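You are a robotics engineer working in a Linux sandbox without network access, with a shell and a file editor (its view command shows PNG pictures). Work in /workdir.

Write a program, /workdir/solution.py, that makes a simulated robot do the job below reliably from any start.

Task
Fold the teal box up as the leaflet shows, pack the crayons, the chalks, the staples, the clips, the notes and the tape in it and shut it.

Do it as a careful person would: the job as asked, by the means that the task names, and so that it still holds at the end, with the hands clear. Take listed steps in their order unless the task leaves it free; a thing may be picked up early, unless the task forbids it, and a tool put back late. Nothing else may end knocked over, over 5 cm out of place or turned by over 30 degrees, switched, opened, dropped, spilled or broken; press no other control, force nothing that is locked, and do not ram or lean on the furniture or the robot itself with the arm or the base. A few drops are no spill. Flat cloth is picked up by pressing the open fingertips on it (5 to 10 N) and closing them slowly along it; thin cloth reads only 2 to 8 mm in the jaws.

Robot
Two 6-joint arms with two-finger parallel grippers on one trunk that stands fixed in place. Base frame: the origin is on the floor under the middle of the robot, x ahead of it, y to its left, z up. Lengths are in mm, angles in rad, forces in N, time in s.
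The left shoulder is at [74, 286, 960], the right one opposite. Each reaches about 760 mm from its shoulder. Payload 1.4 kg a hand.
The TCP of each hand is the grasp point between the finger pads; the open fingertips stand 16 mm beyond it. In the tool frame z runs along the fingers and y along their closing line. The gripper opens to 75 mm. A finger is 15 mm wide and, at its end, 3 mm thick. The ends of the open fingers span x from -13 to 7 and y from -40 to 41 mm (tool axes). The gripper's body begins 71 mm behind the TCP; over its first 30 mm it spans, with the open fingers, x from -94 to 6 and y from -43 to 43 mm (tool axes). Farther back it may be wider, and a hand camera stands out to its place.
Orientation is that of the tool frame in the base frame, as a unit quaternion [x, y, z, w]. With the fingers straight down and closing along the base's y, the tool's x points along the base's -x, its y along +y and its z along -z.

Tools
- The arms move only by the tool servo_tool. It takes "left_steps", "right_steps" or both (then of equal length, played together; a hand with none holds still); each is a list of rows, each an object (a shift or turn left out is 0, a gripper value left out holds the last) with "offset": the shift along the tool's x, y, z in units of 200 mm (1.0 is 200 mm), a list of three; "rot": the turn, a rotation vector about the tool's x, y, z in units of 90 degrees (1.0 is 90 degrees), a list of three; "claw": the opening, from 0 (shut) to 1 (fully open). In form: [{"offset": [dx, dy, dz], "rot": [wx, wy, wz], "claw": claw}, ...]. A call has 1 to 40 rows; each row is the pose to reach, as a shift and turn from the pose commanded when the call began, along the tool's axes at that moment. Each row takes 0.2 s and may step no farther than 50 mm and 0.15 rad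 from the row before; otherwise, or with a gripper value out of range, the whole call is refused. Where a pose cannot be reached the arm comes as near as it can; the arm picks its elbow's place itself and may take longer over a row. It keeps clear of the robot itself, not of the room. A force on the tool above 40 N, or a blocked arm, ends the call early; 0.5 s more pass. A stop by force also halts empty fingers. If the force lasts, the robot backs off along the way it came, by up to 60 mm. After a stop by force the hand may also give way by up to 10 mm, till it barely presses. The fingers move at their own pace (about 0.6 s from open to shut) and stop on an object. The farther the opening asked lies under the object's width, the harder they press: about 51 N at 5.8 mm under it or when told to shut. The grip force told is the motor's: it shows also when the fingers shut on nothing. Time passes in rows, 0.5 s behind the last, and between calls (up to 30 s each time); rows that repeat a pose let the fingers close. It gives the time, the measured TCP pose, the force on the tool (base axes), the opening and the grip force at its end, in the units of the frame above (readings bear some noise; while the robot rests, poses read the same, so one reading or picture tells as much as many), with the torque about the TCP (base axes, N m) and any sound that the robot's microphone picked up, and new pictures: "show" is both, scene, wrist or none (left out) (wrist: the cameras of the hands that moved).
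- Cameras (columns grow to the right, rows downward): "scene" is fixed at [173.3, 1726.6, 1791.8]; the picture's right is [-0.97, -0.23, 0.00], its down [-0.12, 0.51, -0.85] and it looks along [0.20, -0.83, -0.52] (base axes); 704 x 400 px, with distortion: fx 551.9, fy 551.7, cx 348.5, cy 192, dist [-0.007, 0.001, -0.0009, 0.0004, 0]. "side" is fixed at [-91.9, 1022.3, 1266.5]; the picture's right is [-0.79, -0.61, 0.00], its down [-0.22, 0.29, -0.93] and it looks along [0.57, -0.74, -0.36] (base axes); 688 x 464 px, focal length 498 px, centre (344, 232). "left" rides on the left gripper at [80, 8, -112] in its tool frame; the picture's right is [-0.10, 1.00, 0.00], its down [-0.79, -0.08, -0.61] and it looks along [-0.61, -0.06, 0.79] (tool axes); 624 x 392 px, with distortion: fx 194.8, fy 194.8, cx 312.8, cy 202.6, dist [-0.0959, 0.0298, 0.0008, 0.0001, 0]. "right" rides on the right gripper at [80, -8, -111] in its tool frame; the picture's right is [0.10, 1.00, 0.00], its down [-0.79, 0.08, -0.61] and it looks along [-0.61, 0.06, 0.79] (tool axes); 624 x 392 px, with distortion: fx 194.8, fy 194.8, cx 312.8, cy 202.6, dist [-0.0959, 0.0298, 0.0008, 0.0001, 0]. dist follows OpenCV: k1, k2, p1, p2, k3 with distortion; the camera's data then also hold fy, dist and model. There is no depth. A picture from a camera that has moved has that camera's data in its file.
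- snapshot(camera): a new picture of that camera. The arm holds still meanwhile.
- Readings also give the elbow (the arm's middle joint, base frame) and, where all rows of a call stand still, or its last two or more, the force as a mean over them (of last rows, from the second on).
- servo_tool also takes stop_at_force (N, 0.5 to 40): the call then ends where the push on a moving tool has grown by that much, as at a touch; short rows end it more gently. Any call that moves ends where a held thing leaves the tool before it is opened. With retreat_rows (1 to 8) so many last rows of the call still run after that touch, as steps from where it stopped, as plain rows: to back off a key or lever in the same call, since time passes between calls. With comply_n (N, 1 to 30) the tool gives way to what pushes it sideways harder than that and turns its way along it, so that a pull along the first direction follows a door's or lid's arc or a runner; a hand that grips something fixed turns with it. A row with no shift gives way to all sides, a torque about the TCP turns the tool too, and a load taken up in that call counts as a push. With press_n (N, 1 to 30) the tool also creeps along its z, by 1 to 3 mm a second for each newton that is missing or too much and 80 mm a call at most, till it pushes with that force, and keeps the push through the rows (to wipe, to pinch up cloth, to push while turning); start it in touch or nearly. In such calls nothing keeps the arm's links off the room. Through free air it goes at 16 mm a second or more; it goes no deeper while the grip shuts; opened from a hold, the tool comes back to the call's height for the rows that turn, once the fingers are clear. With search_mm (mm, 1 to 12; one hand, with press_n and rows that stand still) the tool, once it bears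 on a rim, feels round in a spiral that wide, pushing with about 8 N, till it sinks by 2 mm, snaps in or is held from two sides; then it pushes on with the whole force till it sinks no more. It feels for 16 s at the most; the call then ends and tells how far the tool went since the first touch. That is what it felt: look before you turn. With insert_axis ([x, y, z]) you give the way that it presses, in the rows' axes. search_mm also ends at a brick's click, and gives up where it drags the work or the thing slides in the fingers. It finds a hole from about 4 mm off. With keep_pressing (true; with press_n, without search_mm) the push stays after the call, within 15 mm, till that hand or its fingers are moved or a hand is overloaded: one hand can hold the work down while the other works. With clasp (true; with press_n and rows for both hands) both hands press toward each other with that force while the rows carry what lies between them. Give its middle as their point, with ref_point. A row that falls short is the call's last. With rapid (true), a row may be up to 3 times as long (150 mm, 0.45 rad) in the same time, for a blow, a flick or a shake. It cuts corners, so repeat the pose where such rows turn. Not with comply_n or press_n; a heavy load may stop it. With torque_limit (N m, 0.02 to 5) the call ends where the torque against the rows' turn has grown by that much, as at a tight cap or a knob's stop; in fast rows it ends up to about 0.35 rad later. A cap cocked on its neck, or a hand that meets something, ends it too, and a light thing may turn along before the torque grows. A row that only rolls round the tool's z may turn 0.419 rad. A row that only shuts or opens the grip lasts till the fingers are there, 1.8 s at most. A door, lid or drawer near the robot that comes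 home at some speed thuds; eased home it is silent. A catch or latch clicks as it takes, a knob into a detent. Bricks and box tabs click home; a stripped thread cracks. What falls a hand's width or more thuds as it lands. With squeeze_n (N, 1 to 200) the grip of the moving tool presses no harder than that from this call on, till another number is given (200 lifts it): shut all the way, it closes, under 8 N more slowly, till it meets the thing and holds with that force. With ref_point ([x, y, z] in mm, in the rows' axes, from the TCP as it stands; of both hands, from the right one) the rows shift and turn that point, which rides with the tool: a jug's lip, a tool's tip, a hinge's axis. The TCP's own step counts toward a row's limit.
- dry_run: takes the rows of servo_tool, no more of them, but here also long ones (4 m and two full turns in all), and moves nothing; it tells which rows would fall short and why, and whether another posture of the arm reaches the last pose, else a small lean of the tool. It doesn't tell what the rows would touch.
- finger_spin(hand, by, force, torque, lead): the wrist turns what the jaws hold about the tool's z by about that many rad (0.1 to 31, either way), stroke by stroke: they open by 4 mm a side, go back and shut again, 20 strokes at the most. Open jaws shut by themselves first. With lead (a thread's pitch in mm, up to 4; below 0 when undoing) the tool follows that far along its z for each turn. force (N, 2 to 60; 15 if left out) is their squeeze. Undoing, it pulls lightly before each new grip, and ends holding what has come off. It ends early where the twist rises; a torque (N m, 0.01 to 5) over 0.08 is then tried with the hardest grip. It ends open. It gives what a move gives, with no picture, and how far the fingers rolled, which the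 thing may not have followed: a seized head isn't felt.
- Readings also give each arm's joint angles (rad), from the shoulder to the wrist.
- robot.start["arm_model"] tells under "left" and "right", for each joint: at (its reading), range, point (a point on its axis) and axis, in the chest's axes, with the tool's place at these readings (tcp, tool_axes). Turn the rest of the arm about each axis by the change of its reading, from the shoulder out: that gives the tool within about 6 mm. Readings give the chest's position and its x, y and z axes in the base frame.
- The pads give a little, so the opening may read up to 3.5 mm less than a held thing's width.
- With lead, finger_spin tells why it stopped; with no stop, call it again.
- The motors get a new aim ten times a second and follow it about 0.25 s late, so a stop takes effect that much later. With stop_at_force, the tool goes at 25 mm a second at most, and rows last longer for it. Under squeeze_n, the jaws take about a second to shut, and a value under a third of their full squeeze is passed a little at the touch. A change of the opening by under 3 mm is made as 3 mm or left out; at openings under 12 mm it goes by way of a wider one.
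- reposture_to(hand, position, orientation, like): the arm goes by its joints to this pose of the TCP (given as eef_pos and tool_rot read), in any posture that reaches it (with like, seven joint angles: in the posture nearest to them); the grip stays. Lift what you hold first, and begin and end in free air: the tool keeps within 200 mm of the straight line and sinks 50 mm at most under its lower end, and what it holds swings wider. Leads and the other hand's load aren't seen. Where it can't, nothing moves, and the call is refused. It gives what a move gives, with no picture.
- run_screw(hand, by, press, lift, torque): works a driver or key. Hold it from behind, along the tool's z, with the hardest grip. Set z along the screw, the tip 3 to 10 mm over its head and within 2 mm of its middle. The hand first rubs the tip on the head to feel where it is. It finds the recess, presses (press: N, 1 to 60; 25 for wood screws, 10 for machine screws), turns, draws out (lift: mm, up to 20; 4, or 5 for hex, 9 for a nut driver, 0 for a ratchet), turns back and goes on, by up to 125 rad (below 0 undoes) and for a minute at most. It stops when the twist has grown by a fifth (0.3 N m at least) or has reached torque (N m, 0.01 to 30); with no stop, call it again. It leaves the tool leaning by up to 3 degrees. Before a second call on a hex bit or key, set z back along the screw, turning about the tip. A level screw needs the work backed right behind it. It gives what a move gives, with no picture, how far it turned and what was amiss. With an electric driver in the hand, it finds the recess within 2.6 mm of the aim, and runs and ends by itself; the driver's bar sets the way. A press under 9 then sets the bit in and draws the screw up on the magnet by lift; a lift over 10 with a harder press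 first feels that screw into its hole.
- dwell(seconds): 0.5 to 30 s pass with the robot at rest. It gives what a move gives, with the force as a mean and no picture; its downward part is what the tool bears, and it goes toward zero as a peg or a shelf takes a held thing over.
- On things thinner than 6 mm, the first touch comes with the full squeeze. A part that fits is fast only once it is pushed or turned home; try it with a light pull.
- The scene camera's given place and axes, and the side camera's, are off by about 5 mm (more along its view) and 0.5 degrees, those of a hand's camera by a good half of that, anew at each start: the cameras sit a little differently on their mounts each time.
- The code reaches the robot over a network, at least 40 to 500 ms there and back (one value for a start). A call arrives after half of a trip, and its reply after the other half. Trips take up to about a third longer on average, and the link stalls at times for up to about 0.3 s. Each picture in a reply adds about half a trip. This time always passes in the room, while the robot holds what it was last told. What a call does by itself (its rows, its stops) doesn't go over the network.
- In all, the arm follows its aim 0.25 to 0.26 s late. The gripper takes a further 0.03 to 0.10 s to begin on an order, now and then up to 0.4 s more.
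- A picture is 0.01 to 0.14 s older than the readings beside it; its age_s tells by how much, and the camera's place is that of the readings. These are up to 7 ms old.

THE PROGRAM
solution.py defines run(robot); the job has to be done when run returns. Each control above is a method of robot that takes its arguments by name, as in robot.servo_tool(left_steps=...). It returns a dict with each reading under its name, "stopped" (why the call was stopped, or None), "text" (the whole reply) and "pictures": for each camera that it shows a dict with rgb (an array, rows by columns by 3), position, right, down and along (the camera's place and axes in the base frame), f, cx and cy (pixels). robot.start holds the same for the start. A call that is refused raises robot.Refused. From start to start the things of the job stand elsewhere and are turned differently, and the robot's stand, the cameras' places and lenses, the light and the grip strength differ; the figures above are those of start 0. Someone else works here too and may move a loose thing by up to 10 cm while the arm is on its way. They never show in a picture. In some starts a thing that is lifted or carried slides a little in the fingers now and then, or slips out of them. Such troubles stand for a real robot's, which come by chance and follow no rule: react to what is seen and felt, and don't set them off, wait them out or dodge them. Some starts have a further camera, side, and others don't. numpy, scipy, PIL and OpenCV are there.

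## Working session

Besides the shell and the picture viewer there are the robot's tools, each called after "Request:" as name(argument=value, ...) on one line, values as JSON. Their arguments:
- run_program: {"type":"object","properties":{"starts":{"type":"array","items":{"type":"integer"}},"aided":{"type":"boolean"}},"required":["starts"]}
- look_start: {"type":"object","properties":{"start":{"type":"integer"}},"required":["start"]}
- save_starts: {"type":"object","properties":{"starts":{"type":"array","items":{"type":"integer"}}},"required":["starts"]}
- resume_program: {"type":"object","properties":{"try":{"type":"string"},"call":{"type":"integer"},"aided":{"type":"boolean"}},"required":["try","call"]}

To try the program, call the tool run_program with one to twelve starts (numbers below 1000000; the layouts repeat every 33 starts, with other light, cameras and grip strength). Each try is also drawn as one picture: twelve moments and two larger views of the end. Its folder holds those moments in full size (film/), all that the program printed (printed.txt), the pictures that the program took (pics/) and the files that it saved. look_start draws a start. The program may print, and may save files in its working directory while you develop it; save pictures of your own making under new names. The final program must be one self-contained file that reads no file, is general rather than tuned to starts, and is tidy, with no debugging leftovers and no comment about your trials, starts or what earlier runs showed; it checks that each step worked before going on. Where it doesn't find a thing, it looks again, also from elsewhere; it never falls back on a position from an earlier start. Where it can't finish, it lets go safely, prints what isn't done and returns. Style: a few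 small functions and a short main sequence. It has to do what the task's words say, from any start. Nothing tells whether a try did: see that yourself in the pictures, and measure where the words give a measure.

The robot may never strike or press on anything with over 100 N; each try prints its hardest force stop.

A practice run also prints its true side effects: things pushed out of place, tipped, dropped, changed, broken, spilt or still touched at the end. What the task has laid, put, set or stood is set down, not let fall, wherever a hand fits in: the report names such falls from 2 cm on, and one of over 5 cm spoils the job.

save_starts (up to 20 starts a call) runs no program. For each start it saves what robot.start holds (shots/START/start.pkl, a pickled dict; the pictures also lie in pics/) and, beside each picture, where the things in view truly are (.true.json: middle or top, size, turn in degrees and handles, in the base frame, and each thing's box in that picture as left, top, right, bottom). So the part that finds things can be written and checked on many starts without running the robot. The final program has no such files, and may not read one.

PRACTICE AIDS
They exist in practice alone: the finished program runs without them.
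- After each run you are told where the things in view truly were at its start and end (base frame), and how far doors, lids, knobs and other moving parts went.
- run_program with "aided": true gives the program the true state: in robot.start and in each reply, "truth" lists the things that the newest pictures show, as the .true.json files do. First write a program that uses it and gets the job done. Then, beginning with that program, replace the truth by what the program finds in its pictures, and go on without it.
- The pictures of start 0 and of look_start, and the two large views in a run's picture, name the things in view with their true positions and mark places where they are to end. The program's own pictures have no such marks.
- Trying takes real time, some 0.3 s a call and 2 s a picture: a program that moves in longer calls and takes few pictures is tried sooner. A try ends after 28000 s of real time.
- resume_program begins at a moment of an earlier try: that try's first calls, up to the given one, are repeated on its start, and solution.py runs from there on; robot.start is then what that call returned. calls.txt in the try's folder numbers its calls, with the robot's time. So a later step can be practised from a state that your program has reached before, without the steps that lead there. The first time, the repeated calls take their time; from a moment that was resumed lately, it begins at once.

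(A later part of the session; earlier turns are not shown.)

```bash
cd /workdir; cat src/f_plan.py
```

```text
# ---------------------------------------------------------------- choosing how to work, and where

# Ways to do a step: for each, its data, the hand's poses in the box frame and a penalty.  The footing must lie on the
# table.  The hand bears down with the given force; that shifts it along its reach, so it should work across that.
# Where the step takes two hands, the other one presses the box down at one of the held points, or goes through one
# of the held sets of poses, clear of the walls.  The swept points rise in the step and must not be under the platform.
# The box must leave room for a hand in the shunned pose, which is given in the base frame.
Ways = collections.namedtuple('Ways', 'options poses penalties footing down across held walls swept shunned',
                              defaults=(0, 0 * X, None, None, [0 * X], shift(0, 0, 0)))

HOLD = 16
LEANS = np.array([turn(X, tilt) @ turn(Y, -pitch) @ turn(Z, roll)
                  for tilt in (0, -20, 20) for roll in (0, -45, 45) for pitch in (10, 25, 40)])
CELL, CELLS = np.array([25, 30, 15]), np.array([41, 45, 24])     # the grid of places (x, y, yaw) for the box


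def clearance(poses, gap, points):
    """How far the hand stays from these points, and its body from the table, in each pose in the box frame."""
    parts = hand_parts(gap)
    room = spots_at(poses, np.vstack([parts[0][4:], parts[1][4:], *parts[2:]]))[..., 2].min(-1)
    local = (points - poses[..., None, :3, 3]) @ poses[..., :3, :3]
    for part in parts:
        faces = np.unique(ConvexHull(part).equations.round(3), axis=0)
        room = np.minimum(room, (local @ faces[:, :3].T + faces[:, 3]).max(-1).min(-1))
    return room


def strain(room):
    return 40 * np.maximum(0.3 - room, 0) + 1e3 * np.maximum(0.08 - room, 0)


def arms_apart(first, second):
    """The room between two arms; the last but two axes of their balls list poses, of which any two may meet."""
    radii = [np.tile(RADII, balls.shape[-3]) for balls in (first, second)]
    a, b = (np.float32(balls).reshape(*balls.shape[:-3], -1, 3) for balls in (first, second))
    squares = (a * a).sum(-1)[..., None] + (b * b).sum(-1)[..., None, :] - 2 * a @ np.swapaxes(b, -1, -2)
    return ((np.sqrt(abs(squares)) - radii[1]).min(-1) - radii[0]).min(-1)


def bearing(arm, poses, down):
    """The arm's balls in these poses, and where it is told to go so as to bear down in them."""
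    joints = arm.solve(poses)[0]
    return np.concatenate([arm.balls(joints, push) for push in ([None, -down * Z] if down else [None])], -3)


def coming(arm, poses):
    """The arm's balls on its way from where it is parked to just over each of these poses."""
    start, ends = arm.solve(arm.parked)[0], arm.solve(shift(0, 0, 70) @ poses)[0]
    return arm.balls(start + (ends[..., None, :] - start) * np.array([[0.5], [0.75], [1]]))


def holds(arm, frames, held, leans):
    """Sets of poses in which an arm could hold the box, for each of the frames."""
    if held.ndim > 2:
        return frames[:, None, None] @ held
    spots = spots_at(frames, held)
    out = unit((spots - arm.shoulder) * [1, 1, 0])
    poses = np.tile(np.eye(4), (*spots.shape[:2], 1, 1))
    poses[..., :3, :] = np.stack([-out, np.cross(Z, out), 0 * out - Z, spots], -1)
    return (poses[:, :, None] @ leans).reshape(len(frames), -1, 1, 4, 4)


def holding(job, worker, ways, frames, places, poses):
    """The other hand's holds in each frame, and what each costs while the worker goes through its poses in these places."""
    arm = job.other(worker)
    spots = holds(arm, frames, ways.held, LEANS if len(frames) == 1 else LEANS[:3])
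    walls = clearance(inv(frames)[:, None] @ spots[:, :, 0], 0, ways.walls)
    own = (strain(arm.room(spots, HOLD).min(-1)) + 25 * (1 + spots[..., -1, 2, 2]) + 3 * intrusion(job, spots).max(-1)
           + 4 * np.maximum(12 - walls, 0))
    balls, theirs = bearing(arm, spots, HOLD), np.hstack([coming(worker, poses[:, 0]), bearing(worker, poses, ways.down)])
    between = np.array([arms_apart(balls[place], other) for place, other in zip(places, theirs)])
    return spots, own[places] + 0.5 * np.maximum(45 - between, 0) + 2 * np.maximum(18 - between, 0)


def costs(job, ways, frames):
    """The cost of each way for each arm, with the box in each of these frames."""
    poses, across = frames[:, None, None] @ ways.poses, frames[:, None, :3, :3] @ ways.across
    overhang = sum(np.maximum(limit - spots_at(frames, points)[..., 0].min(1), 0)
                   for limit, points in ((job.edge, ways.footing), (PLATFORM_FRONT + 15, ways.swept)))
    gaps = norm(spots_at(frames, job.raised()[::3])[:, :, None] - apply(ways.shunned, HAND_SPOTS), axis=-1).min((1, 2))
    overhang += 0.4 * np.maximum(80 - gaps, 0)
    table = np.zeros((len(frames), 2, 1)) + ways.penalties + (5 * overhang[:, None] + 3 * intrusion(job, poses).max(2))[:, None]
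    for own, arm in zip(np.swapaxes(table, 0, 1), job.arms):
        reach = (poses[..., :3, 3] - arm.shoulder) * [1, 1, 0]
        own += strain(arm.room(poses, ways.down).min(2)) + np.maximum(norm(reach, axis=-1).max(2) - 450, 0) / 6
        own += 100 * np.maximum(abs((unit(reach[:, :, 0]) * across).sum(-1) + 0.1) - 0.5, 0)
        if ways.held is not None:
            hopeful = own <= np.minimum(own.min(1, keepdims=True) + 15, max(own.min() + 15, 45))
            places, index = np.unique(np.nonzero(hopeful)[0], return_inverse=True)
            own[hopeful] += holding(job, arm, ways, frames[places], index, poses[hopeful])[1].min(1)
            own[~hopeful] += 300
    return table


def choose(job, ways):
    """The best arm and way where the box lies; the other arm is parked."""
    table = costs(job, ways, job.frame[None])[0]
    arm, way = np.unravel_index(table.argmin(), table.shape)
    park(job, job.arms[1 - arm])
    trace(job, job.arms[arm], f'choose {table.min():.0f}')
    return job.arms[arm], ways.options[way]


def choose_pair(job, ways):
    """The best working arm and way for two hands, and the other hand's poses in the box frame; the worker is parked."""
    frames, places = job.frame[None], [0] * len(ways.poses)
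    spots, extras = zip(*(holding(job, arm, ways, frames, places, job.frame @ ways.poses) for arm in job.arms))
    table = costs(job, ways._replace(held=None), frames)[0, ..., None] + extras
    arm, way, hold = np.unravel_index(table.argmin(), table.shape)
    park(job, job.arms[arm])
    trace(job, job.arms[arm], f'choose hold {(inv(job.frame) @ spots[arm][0, hold])[0, :3, 3].round()} cost {table.min():.0f} {extras[arm][way, hold]:.0f}')
    return job.arms[arm], ways.options[way], inv(job.frame) @ spots[arm][0, hold]


def press(job, arm, spot, gap=None, force=HOLD):
    """Come down gently on a spot of the box and bear on it."""
    job.move(arm, job.aims([shift(0, 0, 13) @ spot], gap), squeeze_n=200)
    job.move(arm, job.aims([shift(0, 0, -3) @ spot] * 2) + job.aims([spot], down=force), step=1.7)


def hold_floor(job, ways, path, height, force=HOLD):
    """Press the floor down with one hand and bring the other over the start of its path; gives that arm and its way."""
    arm, option, (spot,) = choose_pair(job, ways)
    hover(job, job.other(arm), spot, 0, 70)
    press(job, job.other(arm), spot, 0, force)
    start = path(option)[0]
    job.travel(arm, job.frame @ shift(0, 0, height) @ start.pose, start.gap)
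    measure(job, arm, job.picture(arm))
    return arm, option


def lift_off(job, arm):
    job.move(arm, [Aim(), Aim(shift(0, 0, 8) @ arm.goal), Aim(shift(0, 0, 100) @ arm.goal)])


def pinch(point, direction, flip):
    """The jaws across the flat card, their tips at this point of it and pointing this way along it."""
    along = np.r_[cos_sin(direction), 0]
    return pose(np.array([np.cross(flip * Z, along), flip * Z, along]).T, [*point, CARD / 2])


def side_grips(job, rows, pitches, depth):
    """Grips from above on the sides that stand up, and their penalties."""
    sides = {name: sign for name, sign in (('left side', -1), ('right side', 1)) if job.angles[name] > 50}
    grips = np.array([job.panel(name) @ pinch((sign * (152 - depth), y), 90 + sign * 90 + pitch, flip)
                      for name, sign in sides.items() for y in rows for pitch in pitches for flip in (1, -1)])
    return grips, 3 * np.maximum(8 - clearance(grips, 24, job.raised(sides)), 0)


def grasp(job, arm, grip, gap, force):
    """Close the jaws on a standing panel."""
    hover(job, arm, grip @ shift(0, 0, -45), gap, 25)
    job.move(arm, job.aims([grip @ shift(0, 0, -45), grip]), step=12)
    job.move(arm, job.aims([grip] * 4, 0), squeeze_n=force)
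    if arm.opening < 0.8:
        raise Stopped


def release(job, arm, gap):
    back = arm.goal @ shift(0, 0, -45)
    job.move(arm, [Aim()] * 2 + [Aim(None, gap)] * 3 + [Aim(back), Aim(shift(0, 0, 45) @ back)], squeeze_n=200)


def crowding(job, frames):
    """By how much the box comes too near to other things, or to the robot, in each of these frames."""
    rim = spots_at(frames, job.rim()[::6])
    return np.maximum(12 - np.minimum(on_map(job.clearing, rim), rim[..., 0] - np.where(rim[..., 2] > TABLE + 60, 145, 100)).min(-1), 0)


def carry(job, arm, grip, route):
    """Take the box by a side and slide it along a route."""
    park(job, job.other(arm))
    grasp(job, arm, grip, 30, 30)
    job.move(arm, [Aim(shift(0, 0, 4) @ frame @ grip) for frame in route] + [Aim(route[-1] @ grip)], step=15)
    job.frame = route[-1]
    release(job, arm, 30)
    look(job, arm)


def free_places(job):
    """The cells of the grid round the box through which it may slide, its own first, and the frames there."""
    cells = np.indices(CELLS).reshape(3, -1).T
    places = place_of(job.frame) + ((cells + CELLS // 2) % CELLS - CELLS // 2) * CELL
    near = (abs(places[:, :2] - [job.edge + 180, 210]) < [150, 290]).all(1) | (cells == 0).all(1)
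    frames = np.array([on_table(*place) for place in places[near]])
    middles = spots_at(frames, [job.rim().mean(0)])[:, 0, 0]
    free = (crowding(job, frames) <= crowding(job, frames[0]) + 1) & (middles >= min(job.edge + 65, middles[0]))
    return cells[near][free], frames[free]


def slides(job, frames, pairs, grips, penalties):
    """The least effort of sliding the box from the first frame to each, and the step before on that way.

    Nodes number the frames: first with the box let go, then for each grip of each arm.
    """
    poses, count = frames[:, None] @ grips, len(frames)
    tolls = np.hstack([strain(arm.room(poses) - intrusion(job, poses) / 50) for arm in job.arms])
    usable, (a, b) = tolls < 45, pairs.T
    (pair, hand), (place, grip) = np.nonzero(usable[a] & usable[b]), np.nonzero(usable)
    lengths = 0.7 * norm(np.c_[(frames[a] - frames[b])[:, :2, 3] / 30, (frames[a] - frames[b])[:, :2, 0] * 4], axis=1)
    efforts = np.r_[lengths[pair] + tolls[a[pair], hand] / 15, 3 + np.tile(penalties, 2)[grip] / 2 + tolls[usable] / 6]
    ends = np.r_[a[pair] + count * (hand + 1), place], np.r_[b[pair] + count * (hand + 1), place + count * (grip + 1)]
    return dijkstra(coo_matrix((efforts, ends), 2 * [count + tolls.size]), False, 0, True)


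def plan_carries(job, steps, limit, urgent):
    """The carries that take the box to the best place for these steps, and the cost of the urgent ones there."""
    (cells, frames), (grips, penalties) = free_places(job), side_grips(job, (-25, 25), range(-30, 31, 15), 28)
    pairs = cKDTree(cells, boxsize=CELLS).query_pairs(1.5, output_type='ndarray')
    efforts, before = slides(job, frames, pairs, grips, penalties + 15 * (1 + grips[:, 2, 2]))
    count = len(frames)
    each, wanted = np.full((len(steps), count), 1e3), np.nonzero(np.isfinite(efforts[:count]))[0]
    for row, ways in zip(each, steps):
        for batch in np.array_split(wanted, len(wanted) // 200 + 1):
            row[batch] = costs(job, ways, frames[batch]).min((1, 2))
        wanted = wanted[each[0, wanted] <= each[0].min() + 100]
    worst = each[:urgent].max(0)
    around = np.bincount(pairs.ravel(), np.minimum(worst, 150)[pairs[:, ::-1].ravel()] - 40, count) / 18
    target = (worst + np.minimum(each, 2 * limit).sum(0) + 0.2 * around + efforts[:count] + 5 * crowding(job, frames)).argmin()
    nodes = [target]
    while nodes[0]:
        nodes.insert(0, before[nodes[0]])
    hops = [(divmod(hand - 1, len(grips)), np.array(list(part)) % count)
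            for hand, part in itertools.groupby(nodes, lambda node: node // count) if hand]
    trace(job, job.left, f'arrange {worst[0]:.0f} -> {place_of(frames[target]).round()} {each[:, target].round()} hops {[(arm, len(p)) for (arm, _), p in hops]}')
    return [(job.arms[arm], grips[grip], frames[route]) for (arm, grip), route in hops], worst[target]


def arrange(job, steps, limit=18, urgent=1):
    """Unless the urgent first of these steps go well where the box lies, slide it to where all of them go best."""
    enough = limit
    for _ in range(3):
        here = max(costs(job, ways, job.frame[None]).min() for ways in steps[:urgent])
        if here <= enough or max(map(job.angles.get, SIDES)) <= 50:
            return
        carries, there = plan_carries(job, steps, limit, urgent)
        for details in carries if there < here - 10 else ():
            carry(job, *details)
        enough = max(limit, there + 20)


def review(job, guesses, certain=True):
    """Find out with the nearer hand's camera which guess at the box's angles is true; if one must be, the other helps."""
    for arm in sorted(job.arms, key=lambda arm: norm(job.local(arm)[:3, 3]))[:1 + certain]:
        attempt(job, park, job, job.other(arm))
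        if examine(job, arm, guesses, certain):
            mark(job)
            return True
    require(not certain, 'the box was lost from sight')
    return False


def work_on(job, name, wanted, step, tries):
    """Repeat a step till a panel rests at the wanted angle or beyond, looking after each time; tells whether it does."""
    for _ in range(tries):
        if job.angles[name] >= wanted:
            break
        attempt(job, step)
        before = job.angles[name]
        review(job, outcomes(job, name, *((-60, 108) if 'ear' in name else (max(before - 12, 0), min(before + 60, 108)))))
    return job.angles[name] >= wanted
```

```bash
cd /workdir; cat lg.py rl.py sm.py | head -80; ls runs | tail -40 | tr '\n' ' '; grep -n "raise_wall" -A14 runs/094_start31/log.txt | cut -c1-260 | tail -60
```

```text
"""lg.py RUN from to : compact view of a log"""
import sys,re,glob
f=glob.glob(f'/workdir/runs/{sys.argv[1]}/log.txt')[0]; a=int(sys.argv[2]) if len(sys.argv)>2 else 0; b=int(sys.argv[3]) if len(sys.argv)>3 else 9999; n=0; full=len(sys.argv)>4
for l in open(f):
    l=l.rstrip(); m=re.match(r'(?:== |#### |  ! )?(\d+) ',l)
    if m: n=int(m[1])
    if not a<=n<=b or l.startswith('== '): continue
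    if ' see' in l and ' ok ' in l and not full:
        d=[float(x) for x in re.search(r'd\[(.*?)\]',l)[1].split()]
        est,tr=l.split(']')[1].split('|'); E=dict(x.split(':') for x in est.split()); T=dict(x.split(':') for x in tr.replace('llw','lw').replace('rlw','rw').replace('lf:','tuck:').split() if ':' in x)
        off=[f'{k}:{E.get(k,0)}/{v}' for k,v in T.items() if abs(float(E.get(k,0))-float(v))>5]
        l=f"{l.split(' d[')[0]} d{round(sum(x*x for x in d)**.5)} {' '.join(off)}"
    l=re.sub(r'\b\w+:(89|90|91)\b ?','',l) if not full else l
    l=l.replace('the force on the tool passed its limit at','F').replace('(the readings are from after the stop); the commanded pose is now the mea','')
    print(re.sub(r' +',' ',l)[:170])
import sys,re
for s in sys.argv[1:]:
    print('==',s); f=0; row=[]
    for l in open(f'runs/{s}/log.txt'):
        if re.match(r'#### \d+ lock_wall',l): f=1
        if re.match(r'#### \d+ fold_back',l): break
        if not f: continue
        m=re.match(r'(\d+) (roll|rocked|top) [lr] \[(.*?)\] F \[(.*?)\] o (\S+) (.*)',l)
        if l.startswith('####') and row: print(' | '.join(row)); row=[]
        if 'click' in l: row.append('CLICK')
        if m:
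            p=[float(x) for x in m[3].split()];F=[float(x) for x in m[4].split()];A=dict(x.split(':') for x in m[6].split() if ':' in x)
            row.append(f"{m[2][:3] if m[2]!='roll' else ''}{p[1]:.0f},{p[2]:.0f} F{F[1]:.0f},{F[2]:.0f} {A.get('fw','-')}/{A.get('wt',0)}/{A.get('iw',0)} e{max(int(A.get('lfe',0)),int(A.get('rfe',0)))} s{min(int(A.get('ls',99)),int(A.get('rs',99)))}")
    print(' | '.join(row))
"""sm.py RUN : one line per step: tries and true angle after each"""
import sys,re,glob
SH={'left side':'ls','right side':'rs','left front ear':'lfe','right front ear':'rfe','left back ear':'lbe','right back ear':'rbe','left wing':'llw','right wing':'rlw','tuck':'lf','front wall':'fw','back wall':'bw'}
for d in sorted(glob.glob(f'runs/{sys.argv[1]}_start*')):
    out=[];cur=None;act=None;stops=0;last=None
    for l in open(d+'/log.txt'):
        m=re.match(r'#### \d+ (crease|fold_ear|raise_wall) (.*)',l)
        if m and SH[m[2]]!=cur: cur=SH[m[2]]; out.append(' '+cur+':')
        elif re.match(r'#### \d+ (roll_flap|pack |lower_lid|seek|recover)',l): w=l.split(); out.append(' '+(w[3][:2] if w[2]=='pack' else {'roll_flap':'ROLL','lower_lid':'LID','seek':'SEEK','recover':'!R'}[w[2]])); cur=cur if w[2]=='recover' else None
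        m=re.match(r'\d+ (pry|fold|flat|ear|tip|edge|drawn|nudged) ',l)
        if m:
            if m[1]=='edge': out.append('e'+l.split()[2])
            elif m[1] in('drawn','nudged'): out.append('N')
            else: act=m[1][0] if m[1]!='flat' else 'F'
        if ' see' in l and '|' in l and cur:
            t=re.search(r'\b'+cur+r':(-?\d+)',l.split('|')[1]); last=t[1] if t else '0'
        if l.startswith('== ') and act: out.append(f'{act}{last},'); act=None
        if 'passed its limit' in l: out.append('!F')
        if 'blocked' in l: out.append('!B')
        if 'out of reach' in l: out.append('!O')
        if ' BAD ' in l: out.append('?')
        if l.startswith(('Given','The box','Traceback')): out.append(' '+l[:60].strip())
    print(d.split('start')[1],''.join(out))
088_start8 089_start0 089_start1 089_start14 089_start17 089_start28 089_start3 089_start30 089_start4 089_start5 089_start9 090_start2 091_start1 091_start2 092_start1 092_start4 093_start12 093_start20 093_start26 093_start28 093_start31 093_start33 093_start34 093_start37 093_start42 093_start47 093_start50 093_start63 094_start12 094_start24 094_start25 094_start26 094_start31 094_start33 094_start4 094_start42 094_start47 094_start50 094_start63 094_start7 134:#### 274 raise_wall front wall
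135-   left arrange 22 -> [ 372.  187. -172.] [ 3. 20.] hops [(np.int32(0), 6)]
136-278 seel ok 0.91/0.01 d[ 0.4 -4.6 -0.8] rs:92 rfe:79 rbe:-45 ls:85 lfe:77 lbe:-44 | ls:86 lfe:77 lbe:-45 rfe:78 box 406,90,742 142 t0
137-285 seel ok 0.79/0.05 d[-3.   0.7  0.1] rs:92 rfe:79 rbe:-45 ls:85 lfe:76 lbe:-44 | ls:86 lfe:77 lbe:-45 rfe:78 box 384,183,742 -173 t0
138-   left choose 20
139-288 seel ok 0.93/0.09 d[ 1.8 -0.8  1. ] rs:92 rfe:78 rbe:-45 ls:85 lfe:76 lbe:-44 | ls:86 lfe:77 lbe:-45 rfe:78 box 384,183,742 -173 t0
140-293 tip l [-103.6  -77.    19.7] F [3.5 2.7 5. ] o 2.1 lfe:86 ls:83 fw:69 wt:2 iw:1 lbe:-45 bw:-1 rfe:86 box 376,234,811 -172 t69
141-298 seel ok 0.88/0.05 d[-1.5  3.7 -3.1] fw:33 rs:85 rfe:76 rbe:-45 ls:83 lfe:75 lbe:-45 | lfe:76 ls:83 iw:1 wt:1 fw:32 lbe:-45 rfe:77 box 383,184,742 -173 t0
142-   evidence 36 by 62
143-301 seel ok 0.98/0.02 d[ 2.2  0.8 -1.7] fw:32 rs:82 rfe:76 rbe:-43 ls:84 lfe:76 lbe:-46 | rs:84 rbe:-45 rfe:77 fw:32 wt:1 iw:1 lfe:76 box 383,184,742 -173 t0
144-   evidence 32 by 117
145-== 301 
146-== 301 fold_front
147-#### 301 lock_wall
148-#### 301 roll_flap
--
305:#### 606 raise_wall back wall
306-   left arrange 109 -> [420. 183. 174.] [33.] hops [(np.int32(0), 4)]
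307-609 seel ok 0.87/0.02 d[-1.4  3.6 -0.8] fw:90 wt:90 iw:90 tuck:68 rs:90 rfe:90 rbe:76 rw:103 ls:90 lfe:90 lbe:76 lw:104 | rs:91 rbe:77 rfe:90 wt:84 iw:95 fw:89 rlw:103 box 507,176,742 142 t0
308-616 seel ok 0.88/0.02 d[-5.6  1.3 -1.5] fw:90 wt:90 iw:90 tuck:68 rs:90 rfe:90 rbe:76 rw:104 ls:90 lfe:90 lbe:76 lw:104 | rs:91 rbe:77 rfe:90 wt:84 iw:95 fw:89 rlw:103 box 428,178,742 173 t0
309-   left choose 32
310-619 seel ok 0.81/0.01 d[-1.5 -3.3 -0.3] fw:90 wt:90 iw:90 tuck:68 rs:90 rfe:90 rbe:76 rw:104 ls:90 lfe:90 lbe:78 lw:104 | rs:91 rfe:90 rbe:77 wt:84 iw:95 fw:89 lfe:90 box 428,178,742 173 t0
311-624 tip l [101.2  71.4  45.6] F [ 0.6 -2.7  5.9] o 2.1 rs:88 rbe:84 rfe:90 bw:42 iw:98 rlw:103 wt:80 fw:90 box 426,131,794 176 t44
312-629 seel ok 0.92/0.05 d[ 2.5 -2.1 -2.9] fw:90 wt:90 iw:90 bw:12 tuck:66 rs:90 rfe:90 rbe:78 rw:101 ls:90 lfe:90 lbe:78 lw:106 | rs:90 wt:80 rfe:90 rbe:78 iw:98 fw:89 bw:10 lfe:90 box 427,171,741 173 t0
313-   evidence 12 by 143
314-632 seel ok 0.93/0.03 d[-1.5 -3.3  0.1] fw:90 wt:90 iw:90 bw:12 tuck:67 rs:90 rfe:90 rbe:76 rw:101 ls:90 lfe:90 lbe:78 lw:106 | rlw:103 lf:69 rbe:78 lid:2 bw:10 rs:90 llw:103 lbe:78 box 427,171,741 173 t0
315-   evidence 12 by 257
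316-== 632 
317-   left arrange 33 -> [416. 178. 175.] [33.] hops []
318-   left choose 33
319-635 seel ok 0.77/0.01 d[-3.9 -1.6  0.1] fw:90 wt:90 iw:90 bw:12 tuck:67 rs:90 rfe:90 rbe:76 rw:101 ls:90 lfe:90 lbe:79 lw:106 | rs:90 rfe:90 rbe:78 wt:80 iw:98 fw:89 bw:10 rlw:103 box 427,171,741 173 t0
```

```bash
cd /workdir; for s in 094_start25 094_start12 094_start33 093_start12 093_start20 093_start28 093_start34 093_start37; do echo "== $s"; awk '/#### [0-9]+ shut_lid/{f=1} f' runs/$s/log.txt | grep -E "hook|edge|tuck \[|home|####" | head -16 | sed -E 's/ (rs|ls|rfe|lfe|fw|wt|iw|rbe|lbe):[0-9-]+//g; s/ +/ /g' | cut -c1-190; done
```

```text
== 094_start25
#### 734 shut_lid
#### 734 lower_lid
746 hook [24. 53.] l [-1.6 80.1 76.6] F [2.1 3.5 0.5] o 64.5 lid:25 bw:91 box 355,114,741 -5 t0
747 hook [24. 53.] l [-1.6 80.1 76.6] F [2.1 3.5 0.5] o 64.5 lid:25 bw:91 box 355,114,741 -5 t0
748 hook [24. 53.] l [-1.6 80.1 76.6] F [2.1 3.5 0.5] o 64.5 lid:25 bw:91 box 355,114,741 -5 t0
750 hook [62. 53.] [-1. -2. -4.9] l [-1. 55.2 54.1] F [0.3 2.7 2. ] o 64.7 bw:91 lid:61 lf:70 box 355,114,741 -5 t0
755 edge 64 0.74 [ 1. -6.5 -3.8] share 0.20 r [ -0.5 -114.5 70.8] F [ 1.8 1. -1.6] o 44.9 bw:91 lid:61 lf:70 box 355,112,741 -5 t0
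757 tuck [ 4.4 1.9 -2.4] [64. 55.] r [ 8.8 -80.9 64.6] F [-1. -1.7 1.6] o 44.9 lf:70 bw:91 lid:62 box 354,112,741 -5 t0
759 tuck [ 3.5 4.2 -4.8] [66. 62.] r [ 7.4 -68.2 43.9] F [-1. -8.3 1.3] o 44.9 lf:108 lid:62 bw:90 box 353,109,741 -5 t0
761 tuck [ 3.6 5. -10. ] [75. 59.] r [ 7.5 -67.6 25.7] F [-2.8 -6.9 0.7] o 44.9 lf:115 bw:90 lid:71 box 353,109,741 -5 t0
763 tuck [ 3.8 6.1 -7.3] [81. 59.] r [ 7.7 -68.4 24.4] F [-0.1 -3.6 -0.9] o 44.7 lf:120 bw:90 lid:76 box 353,109,741 -5 t0
765 tuck [-1.4 -0.6 -2.9] [85. 57.] r [ 3.8 -97.3 34.9] F [ 1.4 2. -1.4] o 44.9 bw:89 lf:94 lid:83 box 353,109,741 -5 t0
769 home l [-1.2 44.9 34.2] F [-1.3 4.6 18.8] o 58.9 bw:91 lid:92 rlw:103 llw:103 lf:88 box 353,107,741 -5 t0
== 094_start12
#### 786 shut_lid
#### 786 lower_lid
798 hook [22. 51.] l [-0.9 81.9 76.6] F [ 2. 5.6 -1.1] o 61.6 lid:24 bw:91 box 334,165,741 -10 t0
799 hook [22. 51.] l [-0.9 81.9 76.6] F [ 2. 5.6 -1.1] o 61.6 lid:24 bw:91 box 334,165,741 -10 t0
800 hook [22. 51.] l [-0.9 81.9 76.6] F [ 2. 5.6 -1.1] o 61.6 lid:24 bw:91 box 334,165,741 -10 t0
802 hook [62. 49.] [ 0.1 -0.6 -4.7] l [ 0.1 57.3 53.8] F [0.9 2.1 3.6] o 61.9 bw:91 lid:60 lf:70 box 334,165,741 -10 t0
807 edge 65 0.78 [ 5.6 -8.5 2.8] share 0.28 r [ -0.9 -114. 73.3] F [ 0.7 1.3 -2.2] o 45.4 bw:91 lid:61 lf:70 box 334,165,741 -10 t0
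809 tuck [ 0.1 2.4 -2.5] [63. 49.] r [ 7.4 -83.8 68.5] F [-2.7 -2.8 1.5] o 45.4 lf:70 bw:91 lid:61 box 334,165,741 -10 t0
811 tuck [1.9 6.7 5.9] [65. 62.] r [ 8.8 -68.1 60.9] F [-1.3 -9.1 4.4] o 45.2 lf:105 lid:60 bw:90 box 332,157,741 -10 t0
813 tuck [-2. 7.4 17.8] [72. 59.] r [ 4.9 -67.6 59.9] F [ -0.8 -10.8 7.9] o 44.8 lf:100 bw:90 lid:66 box 332,159,741 -9 t0
815 tuck [-3.2 -0.8 -1.5] [67. 54.] r [ 5. -122.7 67.2] F [-0. 0.8 -0.3] o 45.4 bw:89 lid:66 lf:71 box 332,159,741 -9 t0
820 edge 48 0.75 [ -0. -10.9 0.1] share 0.22 r [ -2.4 -114.6 72.7] F [ 1.3 0. -0.2] o 45.4 bw:88 lid:61 lf:71 box 332,159,741 -9 t0
825 edge 49 0.70 [ 1.3 -13.4 2.3] share 0.28 r [ -2.2 -114.6 73. ] F [ 1.7 0.1 -0.7] o 45.4 bw:90 lid:71 lf:71 box 332,159,741 -9 t0
830 edge 48 0.71 [-0.2 -9.2 -0.6] share 0.23 r [ -2.2 -114.6 73. ] F [ 1.2 0.2 -1.4] o 45.4 bw:90 lid:74 lf:71 box 332,159,741 -9 t0
835 edge 47 0.72 [ 0.7 -9.4 -1.4] share 0.25 r [ -2.2 -114.5 73.1] F [ 1. 0.8 -1.1] o 45.4 bw:90 lid:74 lf:71 box 332,159,741 -9 t0
840 edge 47 0.72 [ 0.1 -9.7 -0.9] share 0.26 r [ -3. -114.1 73.1] F [ 1.2 0.2 -0.5] o 45.4 bw:90 lid:74 lf:71 box 332,159,741 -9 t0
== 094_start33
#### 1118 shut_lid
#### 1118 lower_lid
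1130 hook [22. 55.] l [-0.4 80.9 79.5] F [1.2 4.3 1.1] o 64.5 lid:21 bw:91 box 324,68,741 -10 t0
1131 hook [22. 55.] l [-0.4 80.9 79.5] F [1.2 4.3 1.1] o 64.5 lid:21 bw:91 box 324,68,741 -10 t0
1132 hook [22. 55.] l [-0.4 80.9 79.5] F [1.2 4.3 1.1] o 64.5 lid:21 bw:91 box 324,68,741 -10 t0
1134 hook [61. 58.] [ 0.3 -4.2 -3.3] l [ 0.3 52.1 56.3] F [-0.8 1.3 3.8] o 67.8 bw:91 lid:59 lf:72 box 324,68,741 -10 t0
1139 edge 63 0.75 [ 8.1 -11.8 1.7] share 0.28 r [ -0.6 -114.7 72. ] F [ 1. -0.4 -0.3] o 45.3 bw:91 lid:60 lf:72 box 324,67,741 -10 t0
1141 tuck [ 1.5 1.6 -3.1] [62. 59.] r [ 11.7 -86.4 72.2] F [-0.4 -1. 1.7] o 45.3 lf:72 bw:91 lid:60 box 324,67,741 -10 t0
1143 tuck [ 4.9 4.5 -7.9] [64. 68.] r [ 14.8 -73.5 46.2] F [-0.9 -6.9 0.4] o 45.6 lid:60 bw:90 lf:81 box 321,63,741 -10 t0
1145 tuck [ 5.4 4.4 -12.1] [70. 67.] r [ 15.4 -73.6 28.9] F [-0.8 -6.5 1.7] o 44.4 lid:66 bw:91 lf:87 box 321,63,741 -10 t0
1147 tuck [ 5. 4.4 -7.7] [70. 67.] r [ 15. -75.6 29.3] F [-2.2 -4.8 2.5] o 44.1 lid:66 bw:91 lf:88 box 321,62,741 -10 t0
1149 tuck [ 1.6 -1.9 -6.6] [76. 67.] r [ 12.6 -104. 36.5] F [ 1. 1.2 -2.8] o 45.0 lid:72 bw:90 lf:43 box 321,62,741 -10 t0
1153 home l [ 1.6 38.2 40.6] F [-2.8 5.2 21.1] o 61.8 bw:91 lid:88 lf:8 llw:102 rlw:103 box 321,60,741 -10 t0
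#### 1186 lower_lid
1198 hook [31. 55.] l [-2.9 71.7 76.3] F [0.6 0.4 1.3] o 61.8 lid:61 bw:63 box 318,63,741 -8 t0
1199 hook [31. 55.] l [-2.9 71.7 76.3] F [0.6 0.4 1.3] o 61.8 lid:61 bw:63 box 318,63,741 -8 t0
== 093_start12
== 093_start20
#### 911 shut_lid
#### 911 lower_lid
923 hook [18. 52.] l [ 1.3 85.1 79.5] F [-2.5 4.2 1. ] o 61.5 lid:21 bw:91 box 346,-18,741 5 t0
924 hook [18. 52.] l [ 1.3 85.1 79.5] F [-2.5 4.2 1. ] o 61.5 lid:21 bw:91 box 346,-18,741 5 t0
925 hook [18. 52.] l [ 1.3 85.1 79.5] F [-2.5 4.2 1. ] o 61.5 lid:21 bw:91 box 346,-18,741 5 t0
927 hook [65. 51.] [ 2.6 -0. -4.4] l [ 2.6 55.3 51.4] F [-1.8 3.8 3.5] o 64.7 bw:91 lf:66 lid:67 box 346,-18,741 5 t0
932 edge 69 0.83 [ 5.3 -0.7 1.1] r [ -1.7 -115.1 72.3] F [-0.6 1.4 0.3] o 44.5 bw:91 lid:68 lf:66 box 346,-18,741 5 t0
934 tuck [-2.6 2.8 -1.5] [66. 51.] r [ 5. -81.3 58.5] F [ 2.2 -1.6 -0.9] o 44.5 lf:66 bw:91 lid:68 box 346,-18,741 5 t0
936 tuck [-2.7 1.9 6.7] [70. 58.] r [ 4.4 -65. 60.2] F [ 0.7 -9.4 0.7] o 44.5 lf:90 bw:87 lid:74 box 346,-21,741 5 t0
938 tuck [-3.5 3.5 14.8] [73. 53.] r [ 3.7 -63.5 55.3] F [-3.7 -9. 5.8] o 44.9 lf:78 bw:87 lid:78 box 345,-18,741 5 t0
940 tuck [-0.3 0.7 2.5] [71. 50.] r [ 7.6 -90.2 45.1] F [-1.3 0.6 1.3] o 44.5 bw:87 lf:66 lid:78 box 345,-17,741 5 t0
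945 edge 71 0.72 [3.5 0.2 1.6] r [ -1.8 -113.3 75.2] F [ 1.3 -0.9 -1. ] o 44.5 bw:87 lid:73 lf:66 box 345,-17,741 5 t0
947 tuck [-3.5 3.4 0.9] [65. 50.] r [ 2.6 -81.1 56.1] F [ 2. -1.1 -2. ] o 44.5 lf:66 bw:87 lid:73 box 345,-17,741 5 t0
949 tuck [-5.5 4.7 6.8] [69. 53.] r [ 0. -61.5 56. ] F [-0.3 -8.4 1.1] o 44.5 lf:88 bw:86 lid:77 box 345,-17,741 5 t0
951 tuck [-5.1 4.1 9.1] [71. 52.] r [ 0.5 -62.1 50. ] F [ -0.7 -10.9 5.7] o 44.5 lf:84 bw:86 lid:79 box 345,-16,741 5 t0
953 tuck [-0.3 0.6 1.8] [66. 48.] r [ 6.1 -89.4 44.8] F [-2.3 2.6 2.4] o 44.5 bw:86 lf:66 lid:76 box 345,-15,741 5 t0
== 093_start28
#### 936 shut_lid
#### 936 lower_lid
948 hook [19. 53.] l [-0.1 83.4 80. ] F [-1.6 4.5 1.7] o 61.6 lid:20 bw:91 box 354,-12,741 -1 t0
949 hook [19. 53.] l [-0.1 83.4 80. ] F [-1.6 4.5 1.7] o 61.6 lid:20 bw:91 box 354,-12,741 -1 t0
950 hook [19. 53.] l [-0.1 83.4 80. ] F [-1.6 4.5 1.7] o 61.6 lid:20 bw:91 box 354,-12,741 -1 t0
952 hook [65. 52.] [ 0.7 -0.4 -3.5] l [ 0.7 54.5 52.6] F [-1.2 3.6 3. ] o 64.7 lf:71 bw:91 lid:69 box 354,-12,741 -1 t0
957 edge 71 0.72 [-1.1 -2.7 3.7] r [ 0.8 -113.4 73.4] F [-1.2 0.4 1.3] o 45.4 bw:91 lid:69 lf:71 box 354,-12,741 -1 t0
959 tuck [-3.7 1.7 -1. ] [65. 53.] r [ -4.1 -84.3 54.7] F [-0.5 -0.8 0.5] o 45.4 lf:71 bw:91 lid:69 box 354,-12,741 -1 t0
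961 tuck [-3.3 1.5 -1.2] [67. 63.] r [ -3.9 -67.5 48.5] F [-0.1 -8.6 0.8] o 45.4 lf:112 bw:90 lid:69 box 354,-14,741 -1 t0
963 tuck [-5.4 2.3 -6.7] [69. 62.] r [ -6. -66.8 36.2] F [-1. -7.1 1.9] o 45.4 lf:115 bw:90 lid:71 box 354,-14,741 -1 t0
965 tuck [-2.9 3.7 -6.3] [75. 61.] r [ -3.5 -67.3 32.6] F [-1.4 -3.2 -0.4] o 45.1 lf:120 bw:90 lid:77 box 354,-14,741 -1 t0
967 tuck [1.1 0.2 0.9] [86. 56.] r [ 0.8 -92.8 45.9] F [-2. 1.3 -0.3] o 45.4 bw:88 lf:86 lid:93 box 354,-13,741 -1 t0
971 home l [-0.3 42.9 41.3] F [ 0.9 4.5 20.4] o 59.1 bw:91 lid:92 llw:103 box 354,-15,741 -1 t0
== 093_start34
#### 966 shut_lid
#### 966 lower_lid
978 hook [20. 53.] l [-1.3 82.5 79. ] F [1.3 3.9 0.7] o 61.8 lid:21 bw:91 box 308,164,741 -2 t0
979 hook [20. 53.] l [-1.3 82.5 79. ] F [1.3 3.9 0.7] o 61.8 lid:21 bw:91 box 308,164,741 -2 t0
980 hook [20. 53.] l [-1.3 82.5 79. ] F [1.3 3.9 0.7] o 61.8 lid:21 bw:91 box 308,164,741 -2 t0
982 hook [66. 53.] [-0.2 -2. -4.6] l [-0.2 53.1 51.3] F [0.6 3.4 3.2] o 64.8 bw:91 lid:62 lf:67 box 308,164,741 -2 t0
987 edge 65 0.82 [ 1.3 -2.2 -2.9] r [ -0.5 -114.5 73.5] F [ 0.6 0.5 -1.6] o 44.7 bw:90 lid:63 lf:67 box 308,164,741 -2 t0
989 tuck [1.6 2. 0.3] [66. 54.] r [ 7.2 -79.8 65.9] F [-1.4 -2.2 1.8] o 44.7 lf:68 bw:90 lid:63 box 308,164,741 -2 t0
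991 tuck [ 3.1 1.2 -0.9] [71. 58.] r [ 8. -66.9 48.9] F [ -2.3 -11.8 1.9] o 44.7 lf:111 bw:90 lid:66 box 307,161,741 -2 t0
993 tuck [ 3.4 3.1 -9.7] [80. 55.] r [ 8.2 -65.1 27. ] F [-2.2 -9.2 2. ] o 44.7 lf:118 bw:90 lid:75 box 307,163,741 -2 t0
995 tuck [ 3.3 4. -7.4] [83. 56.] r [ 8.1 -66.2 25.3] F [-0.6 -4.1 0.1] o 44.1 lf:121 bw:91 lid:78 box 307,162,741 -2 t0
997 tuck [-1.7 -0.7 -1.7] [88. 55.] r [ 4.5 -93.1 37.3] F [-0.2 1.4 -1.6] o 44.7 bw:90 lf:95 lid:83 box 307,162,741 -2 t0
1001 home l [ 0.7 46.7 33.3] F [-1.7 2.5 15.2] o 59.4 bw:90 lid:92 llw:103 rlw:103 lf:88 box 307,160,741 -2 t0
#### 1031 recover
== 093_start37
#### 869 shut_lid
#### 870 lower_lid
882 hook [19. 50.] l [-1.2 84.7 77.1] F [-0.2 4.4 1.4] o 61.6 lid:25 bw:91 box 365,82,741 12 t0
883 hook [19. 50.] l [-1.2 84.7 77.1] F [-0.2 4.4 1.4] o 61.6 lid:25 bw:91 box 365,82,741 12 t0
884 hook [19. 50.] l [-1.2 84.7 77.1] F [-0.2 4.4 1.4] o 61.6 lid:25 bw:91 box 365,82,741 12 t0
886 hook [65. 47.] [-0.2 2. -4.7] l [-0.2 58.2 50.7] F [-0.2 2.5 3.1] o 61.6 lf:66 bw:91 lid:71 box 365,82,741 12 t0
891 edge 73 0.81 [ 1.1 -2.5 -0.2] r [ -0.8 -114.2 70.9] F [-0.2 0.1 -0.8] o 44.8 bw:91 lid:71 lf:65 box 365,81,741 12 t0
896 edge 67 0.78 [-0.1 -2.7 0. ] r [ -1.5 -114.2 70.8] F [ 0.8 1.1 -1.1] o 44.8 bw:90 lid:65 lf:65 box 365,81,741 12 t0
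898 tuck [-2.8 3.6 -1.6] [59. 48.] r [ -0.3 -81.1 62.4] F [ 2.5 -0.8 0.2] o 44.8 lf:65 bw:90 lid:65 box 365,81,741 12 t0
900 tuck [-4.5 6.4 0.4] [62. 59.] r [ -2.6 -62.6 52.9] F [ 0.3 -7.3 1.9] o 44.8 lf:104 bw:90 lid:64 box 366,77,741 12 t0
902 tuck [ -7. 6.9 -10.7] [67. 56.] r [ -5.3 -62.2 28.8] F [-3.8 -5.7 1.7] o 44.8 bw:90 lf:112 lid:70 box 366,77,741 12 t0
904 tuck [-5. 6.9 -6.7] [74. 53.] r [ -3.2 -64.2 28.8] F [-3.3 -3.4 1.4] o 44.4 lf:117 bw:90 lid:77 box 366,77,741 12 t0
906 tuck [-1.4 0.3 -1.5] [86. 49.] r [ 1.3 -92.6 40.1] F [-1.4 1.1 -1. ] o 44.8 bw:88 lf:87 lid:93 box 366,77,741 12 t0
910 home l [ 0.9 49.3 41.5] F [-0.4 6.8 22.6] o 56.0 bw:91 lid:92 llw:103 rlw:103 box 366,75,741 12 t0
```

```bash
cd /workdir; cat t_tuck.py pic.py
```

```text
from dbg import *
from pic import pic
import glob,re,copy
sol.trace=lambda j,a,t,*k: print('   ->',t)
for run in sorted(glob.glob('runs/093_start*')):
    L=[l for l in open(run+'/log.txt')]
    E=[(int(l.split()[0]),l) for l in L if re.match(r'\d+ edge',l)]
    sts=sorted(int(re.search(r'st_(\d+)',f)[1]) for f in glob.glob(run+'/st_*.pkl'))
    for n,l in E:
        job=pickle.load(open(f'{run}/st_{max(s for s in sts if s<n)}.pkl','rb'))[0]
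        ms=sorted(int(re.search(r'm_(\d+)',f)[1]) for f in glob.glob(run+'/m_*.pkl')); m=pickle.load(open(f'{run}/m_{max(s for s in ms if s<n):03d}.pkl','rb')); job.frame=m[3][0]
        arm=job.right if ' r [' in l else job.left; p=pic(run.split('/')[1],n-1)
        raw=copy.deepcopy(arm); raw.offsets=np.zeros(6); st=pickle.load(open('shots/1/start.pkl','rb'))
        a0=Arm(st,arm.name); tip=View(p).pose@inv(a0.mount); arm.read=raw.solve(tip[None])[0][0]; arm.opening=44.7
        job.picture=lambda a: a.view(p)
        print(run[5:],n,l.split('[')[0],re.search(r'lid:\d+',l)[0],end='')
        try: print('    ',see_tuck(job,arm)[1])
        except Stopped: print('    stopped')
import glob,os,json,cv2
def pic(run,call):
    L=[int(l.split()[0]) for l in open(f'/workdir/runs/{run}/calls.txt') if 'snapshot' in l]
    P=sorted(glob.glob(f'/workdir/runs/{run}/pics/*.png'),key=lambda f:int(os.path.basename(f).split('_')[0])); P=[f for f in P if not os.path.basename(f).startswith('000')]
    f=P[L.index(call)]; p=json.load(open(f[:-3]+'json')); p['rgb']=cv2.imread(f)[:,:,::-1]; return p
```

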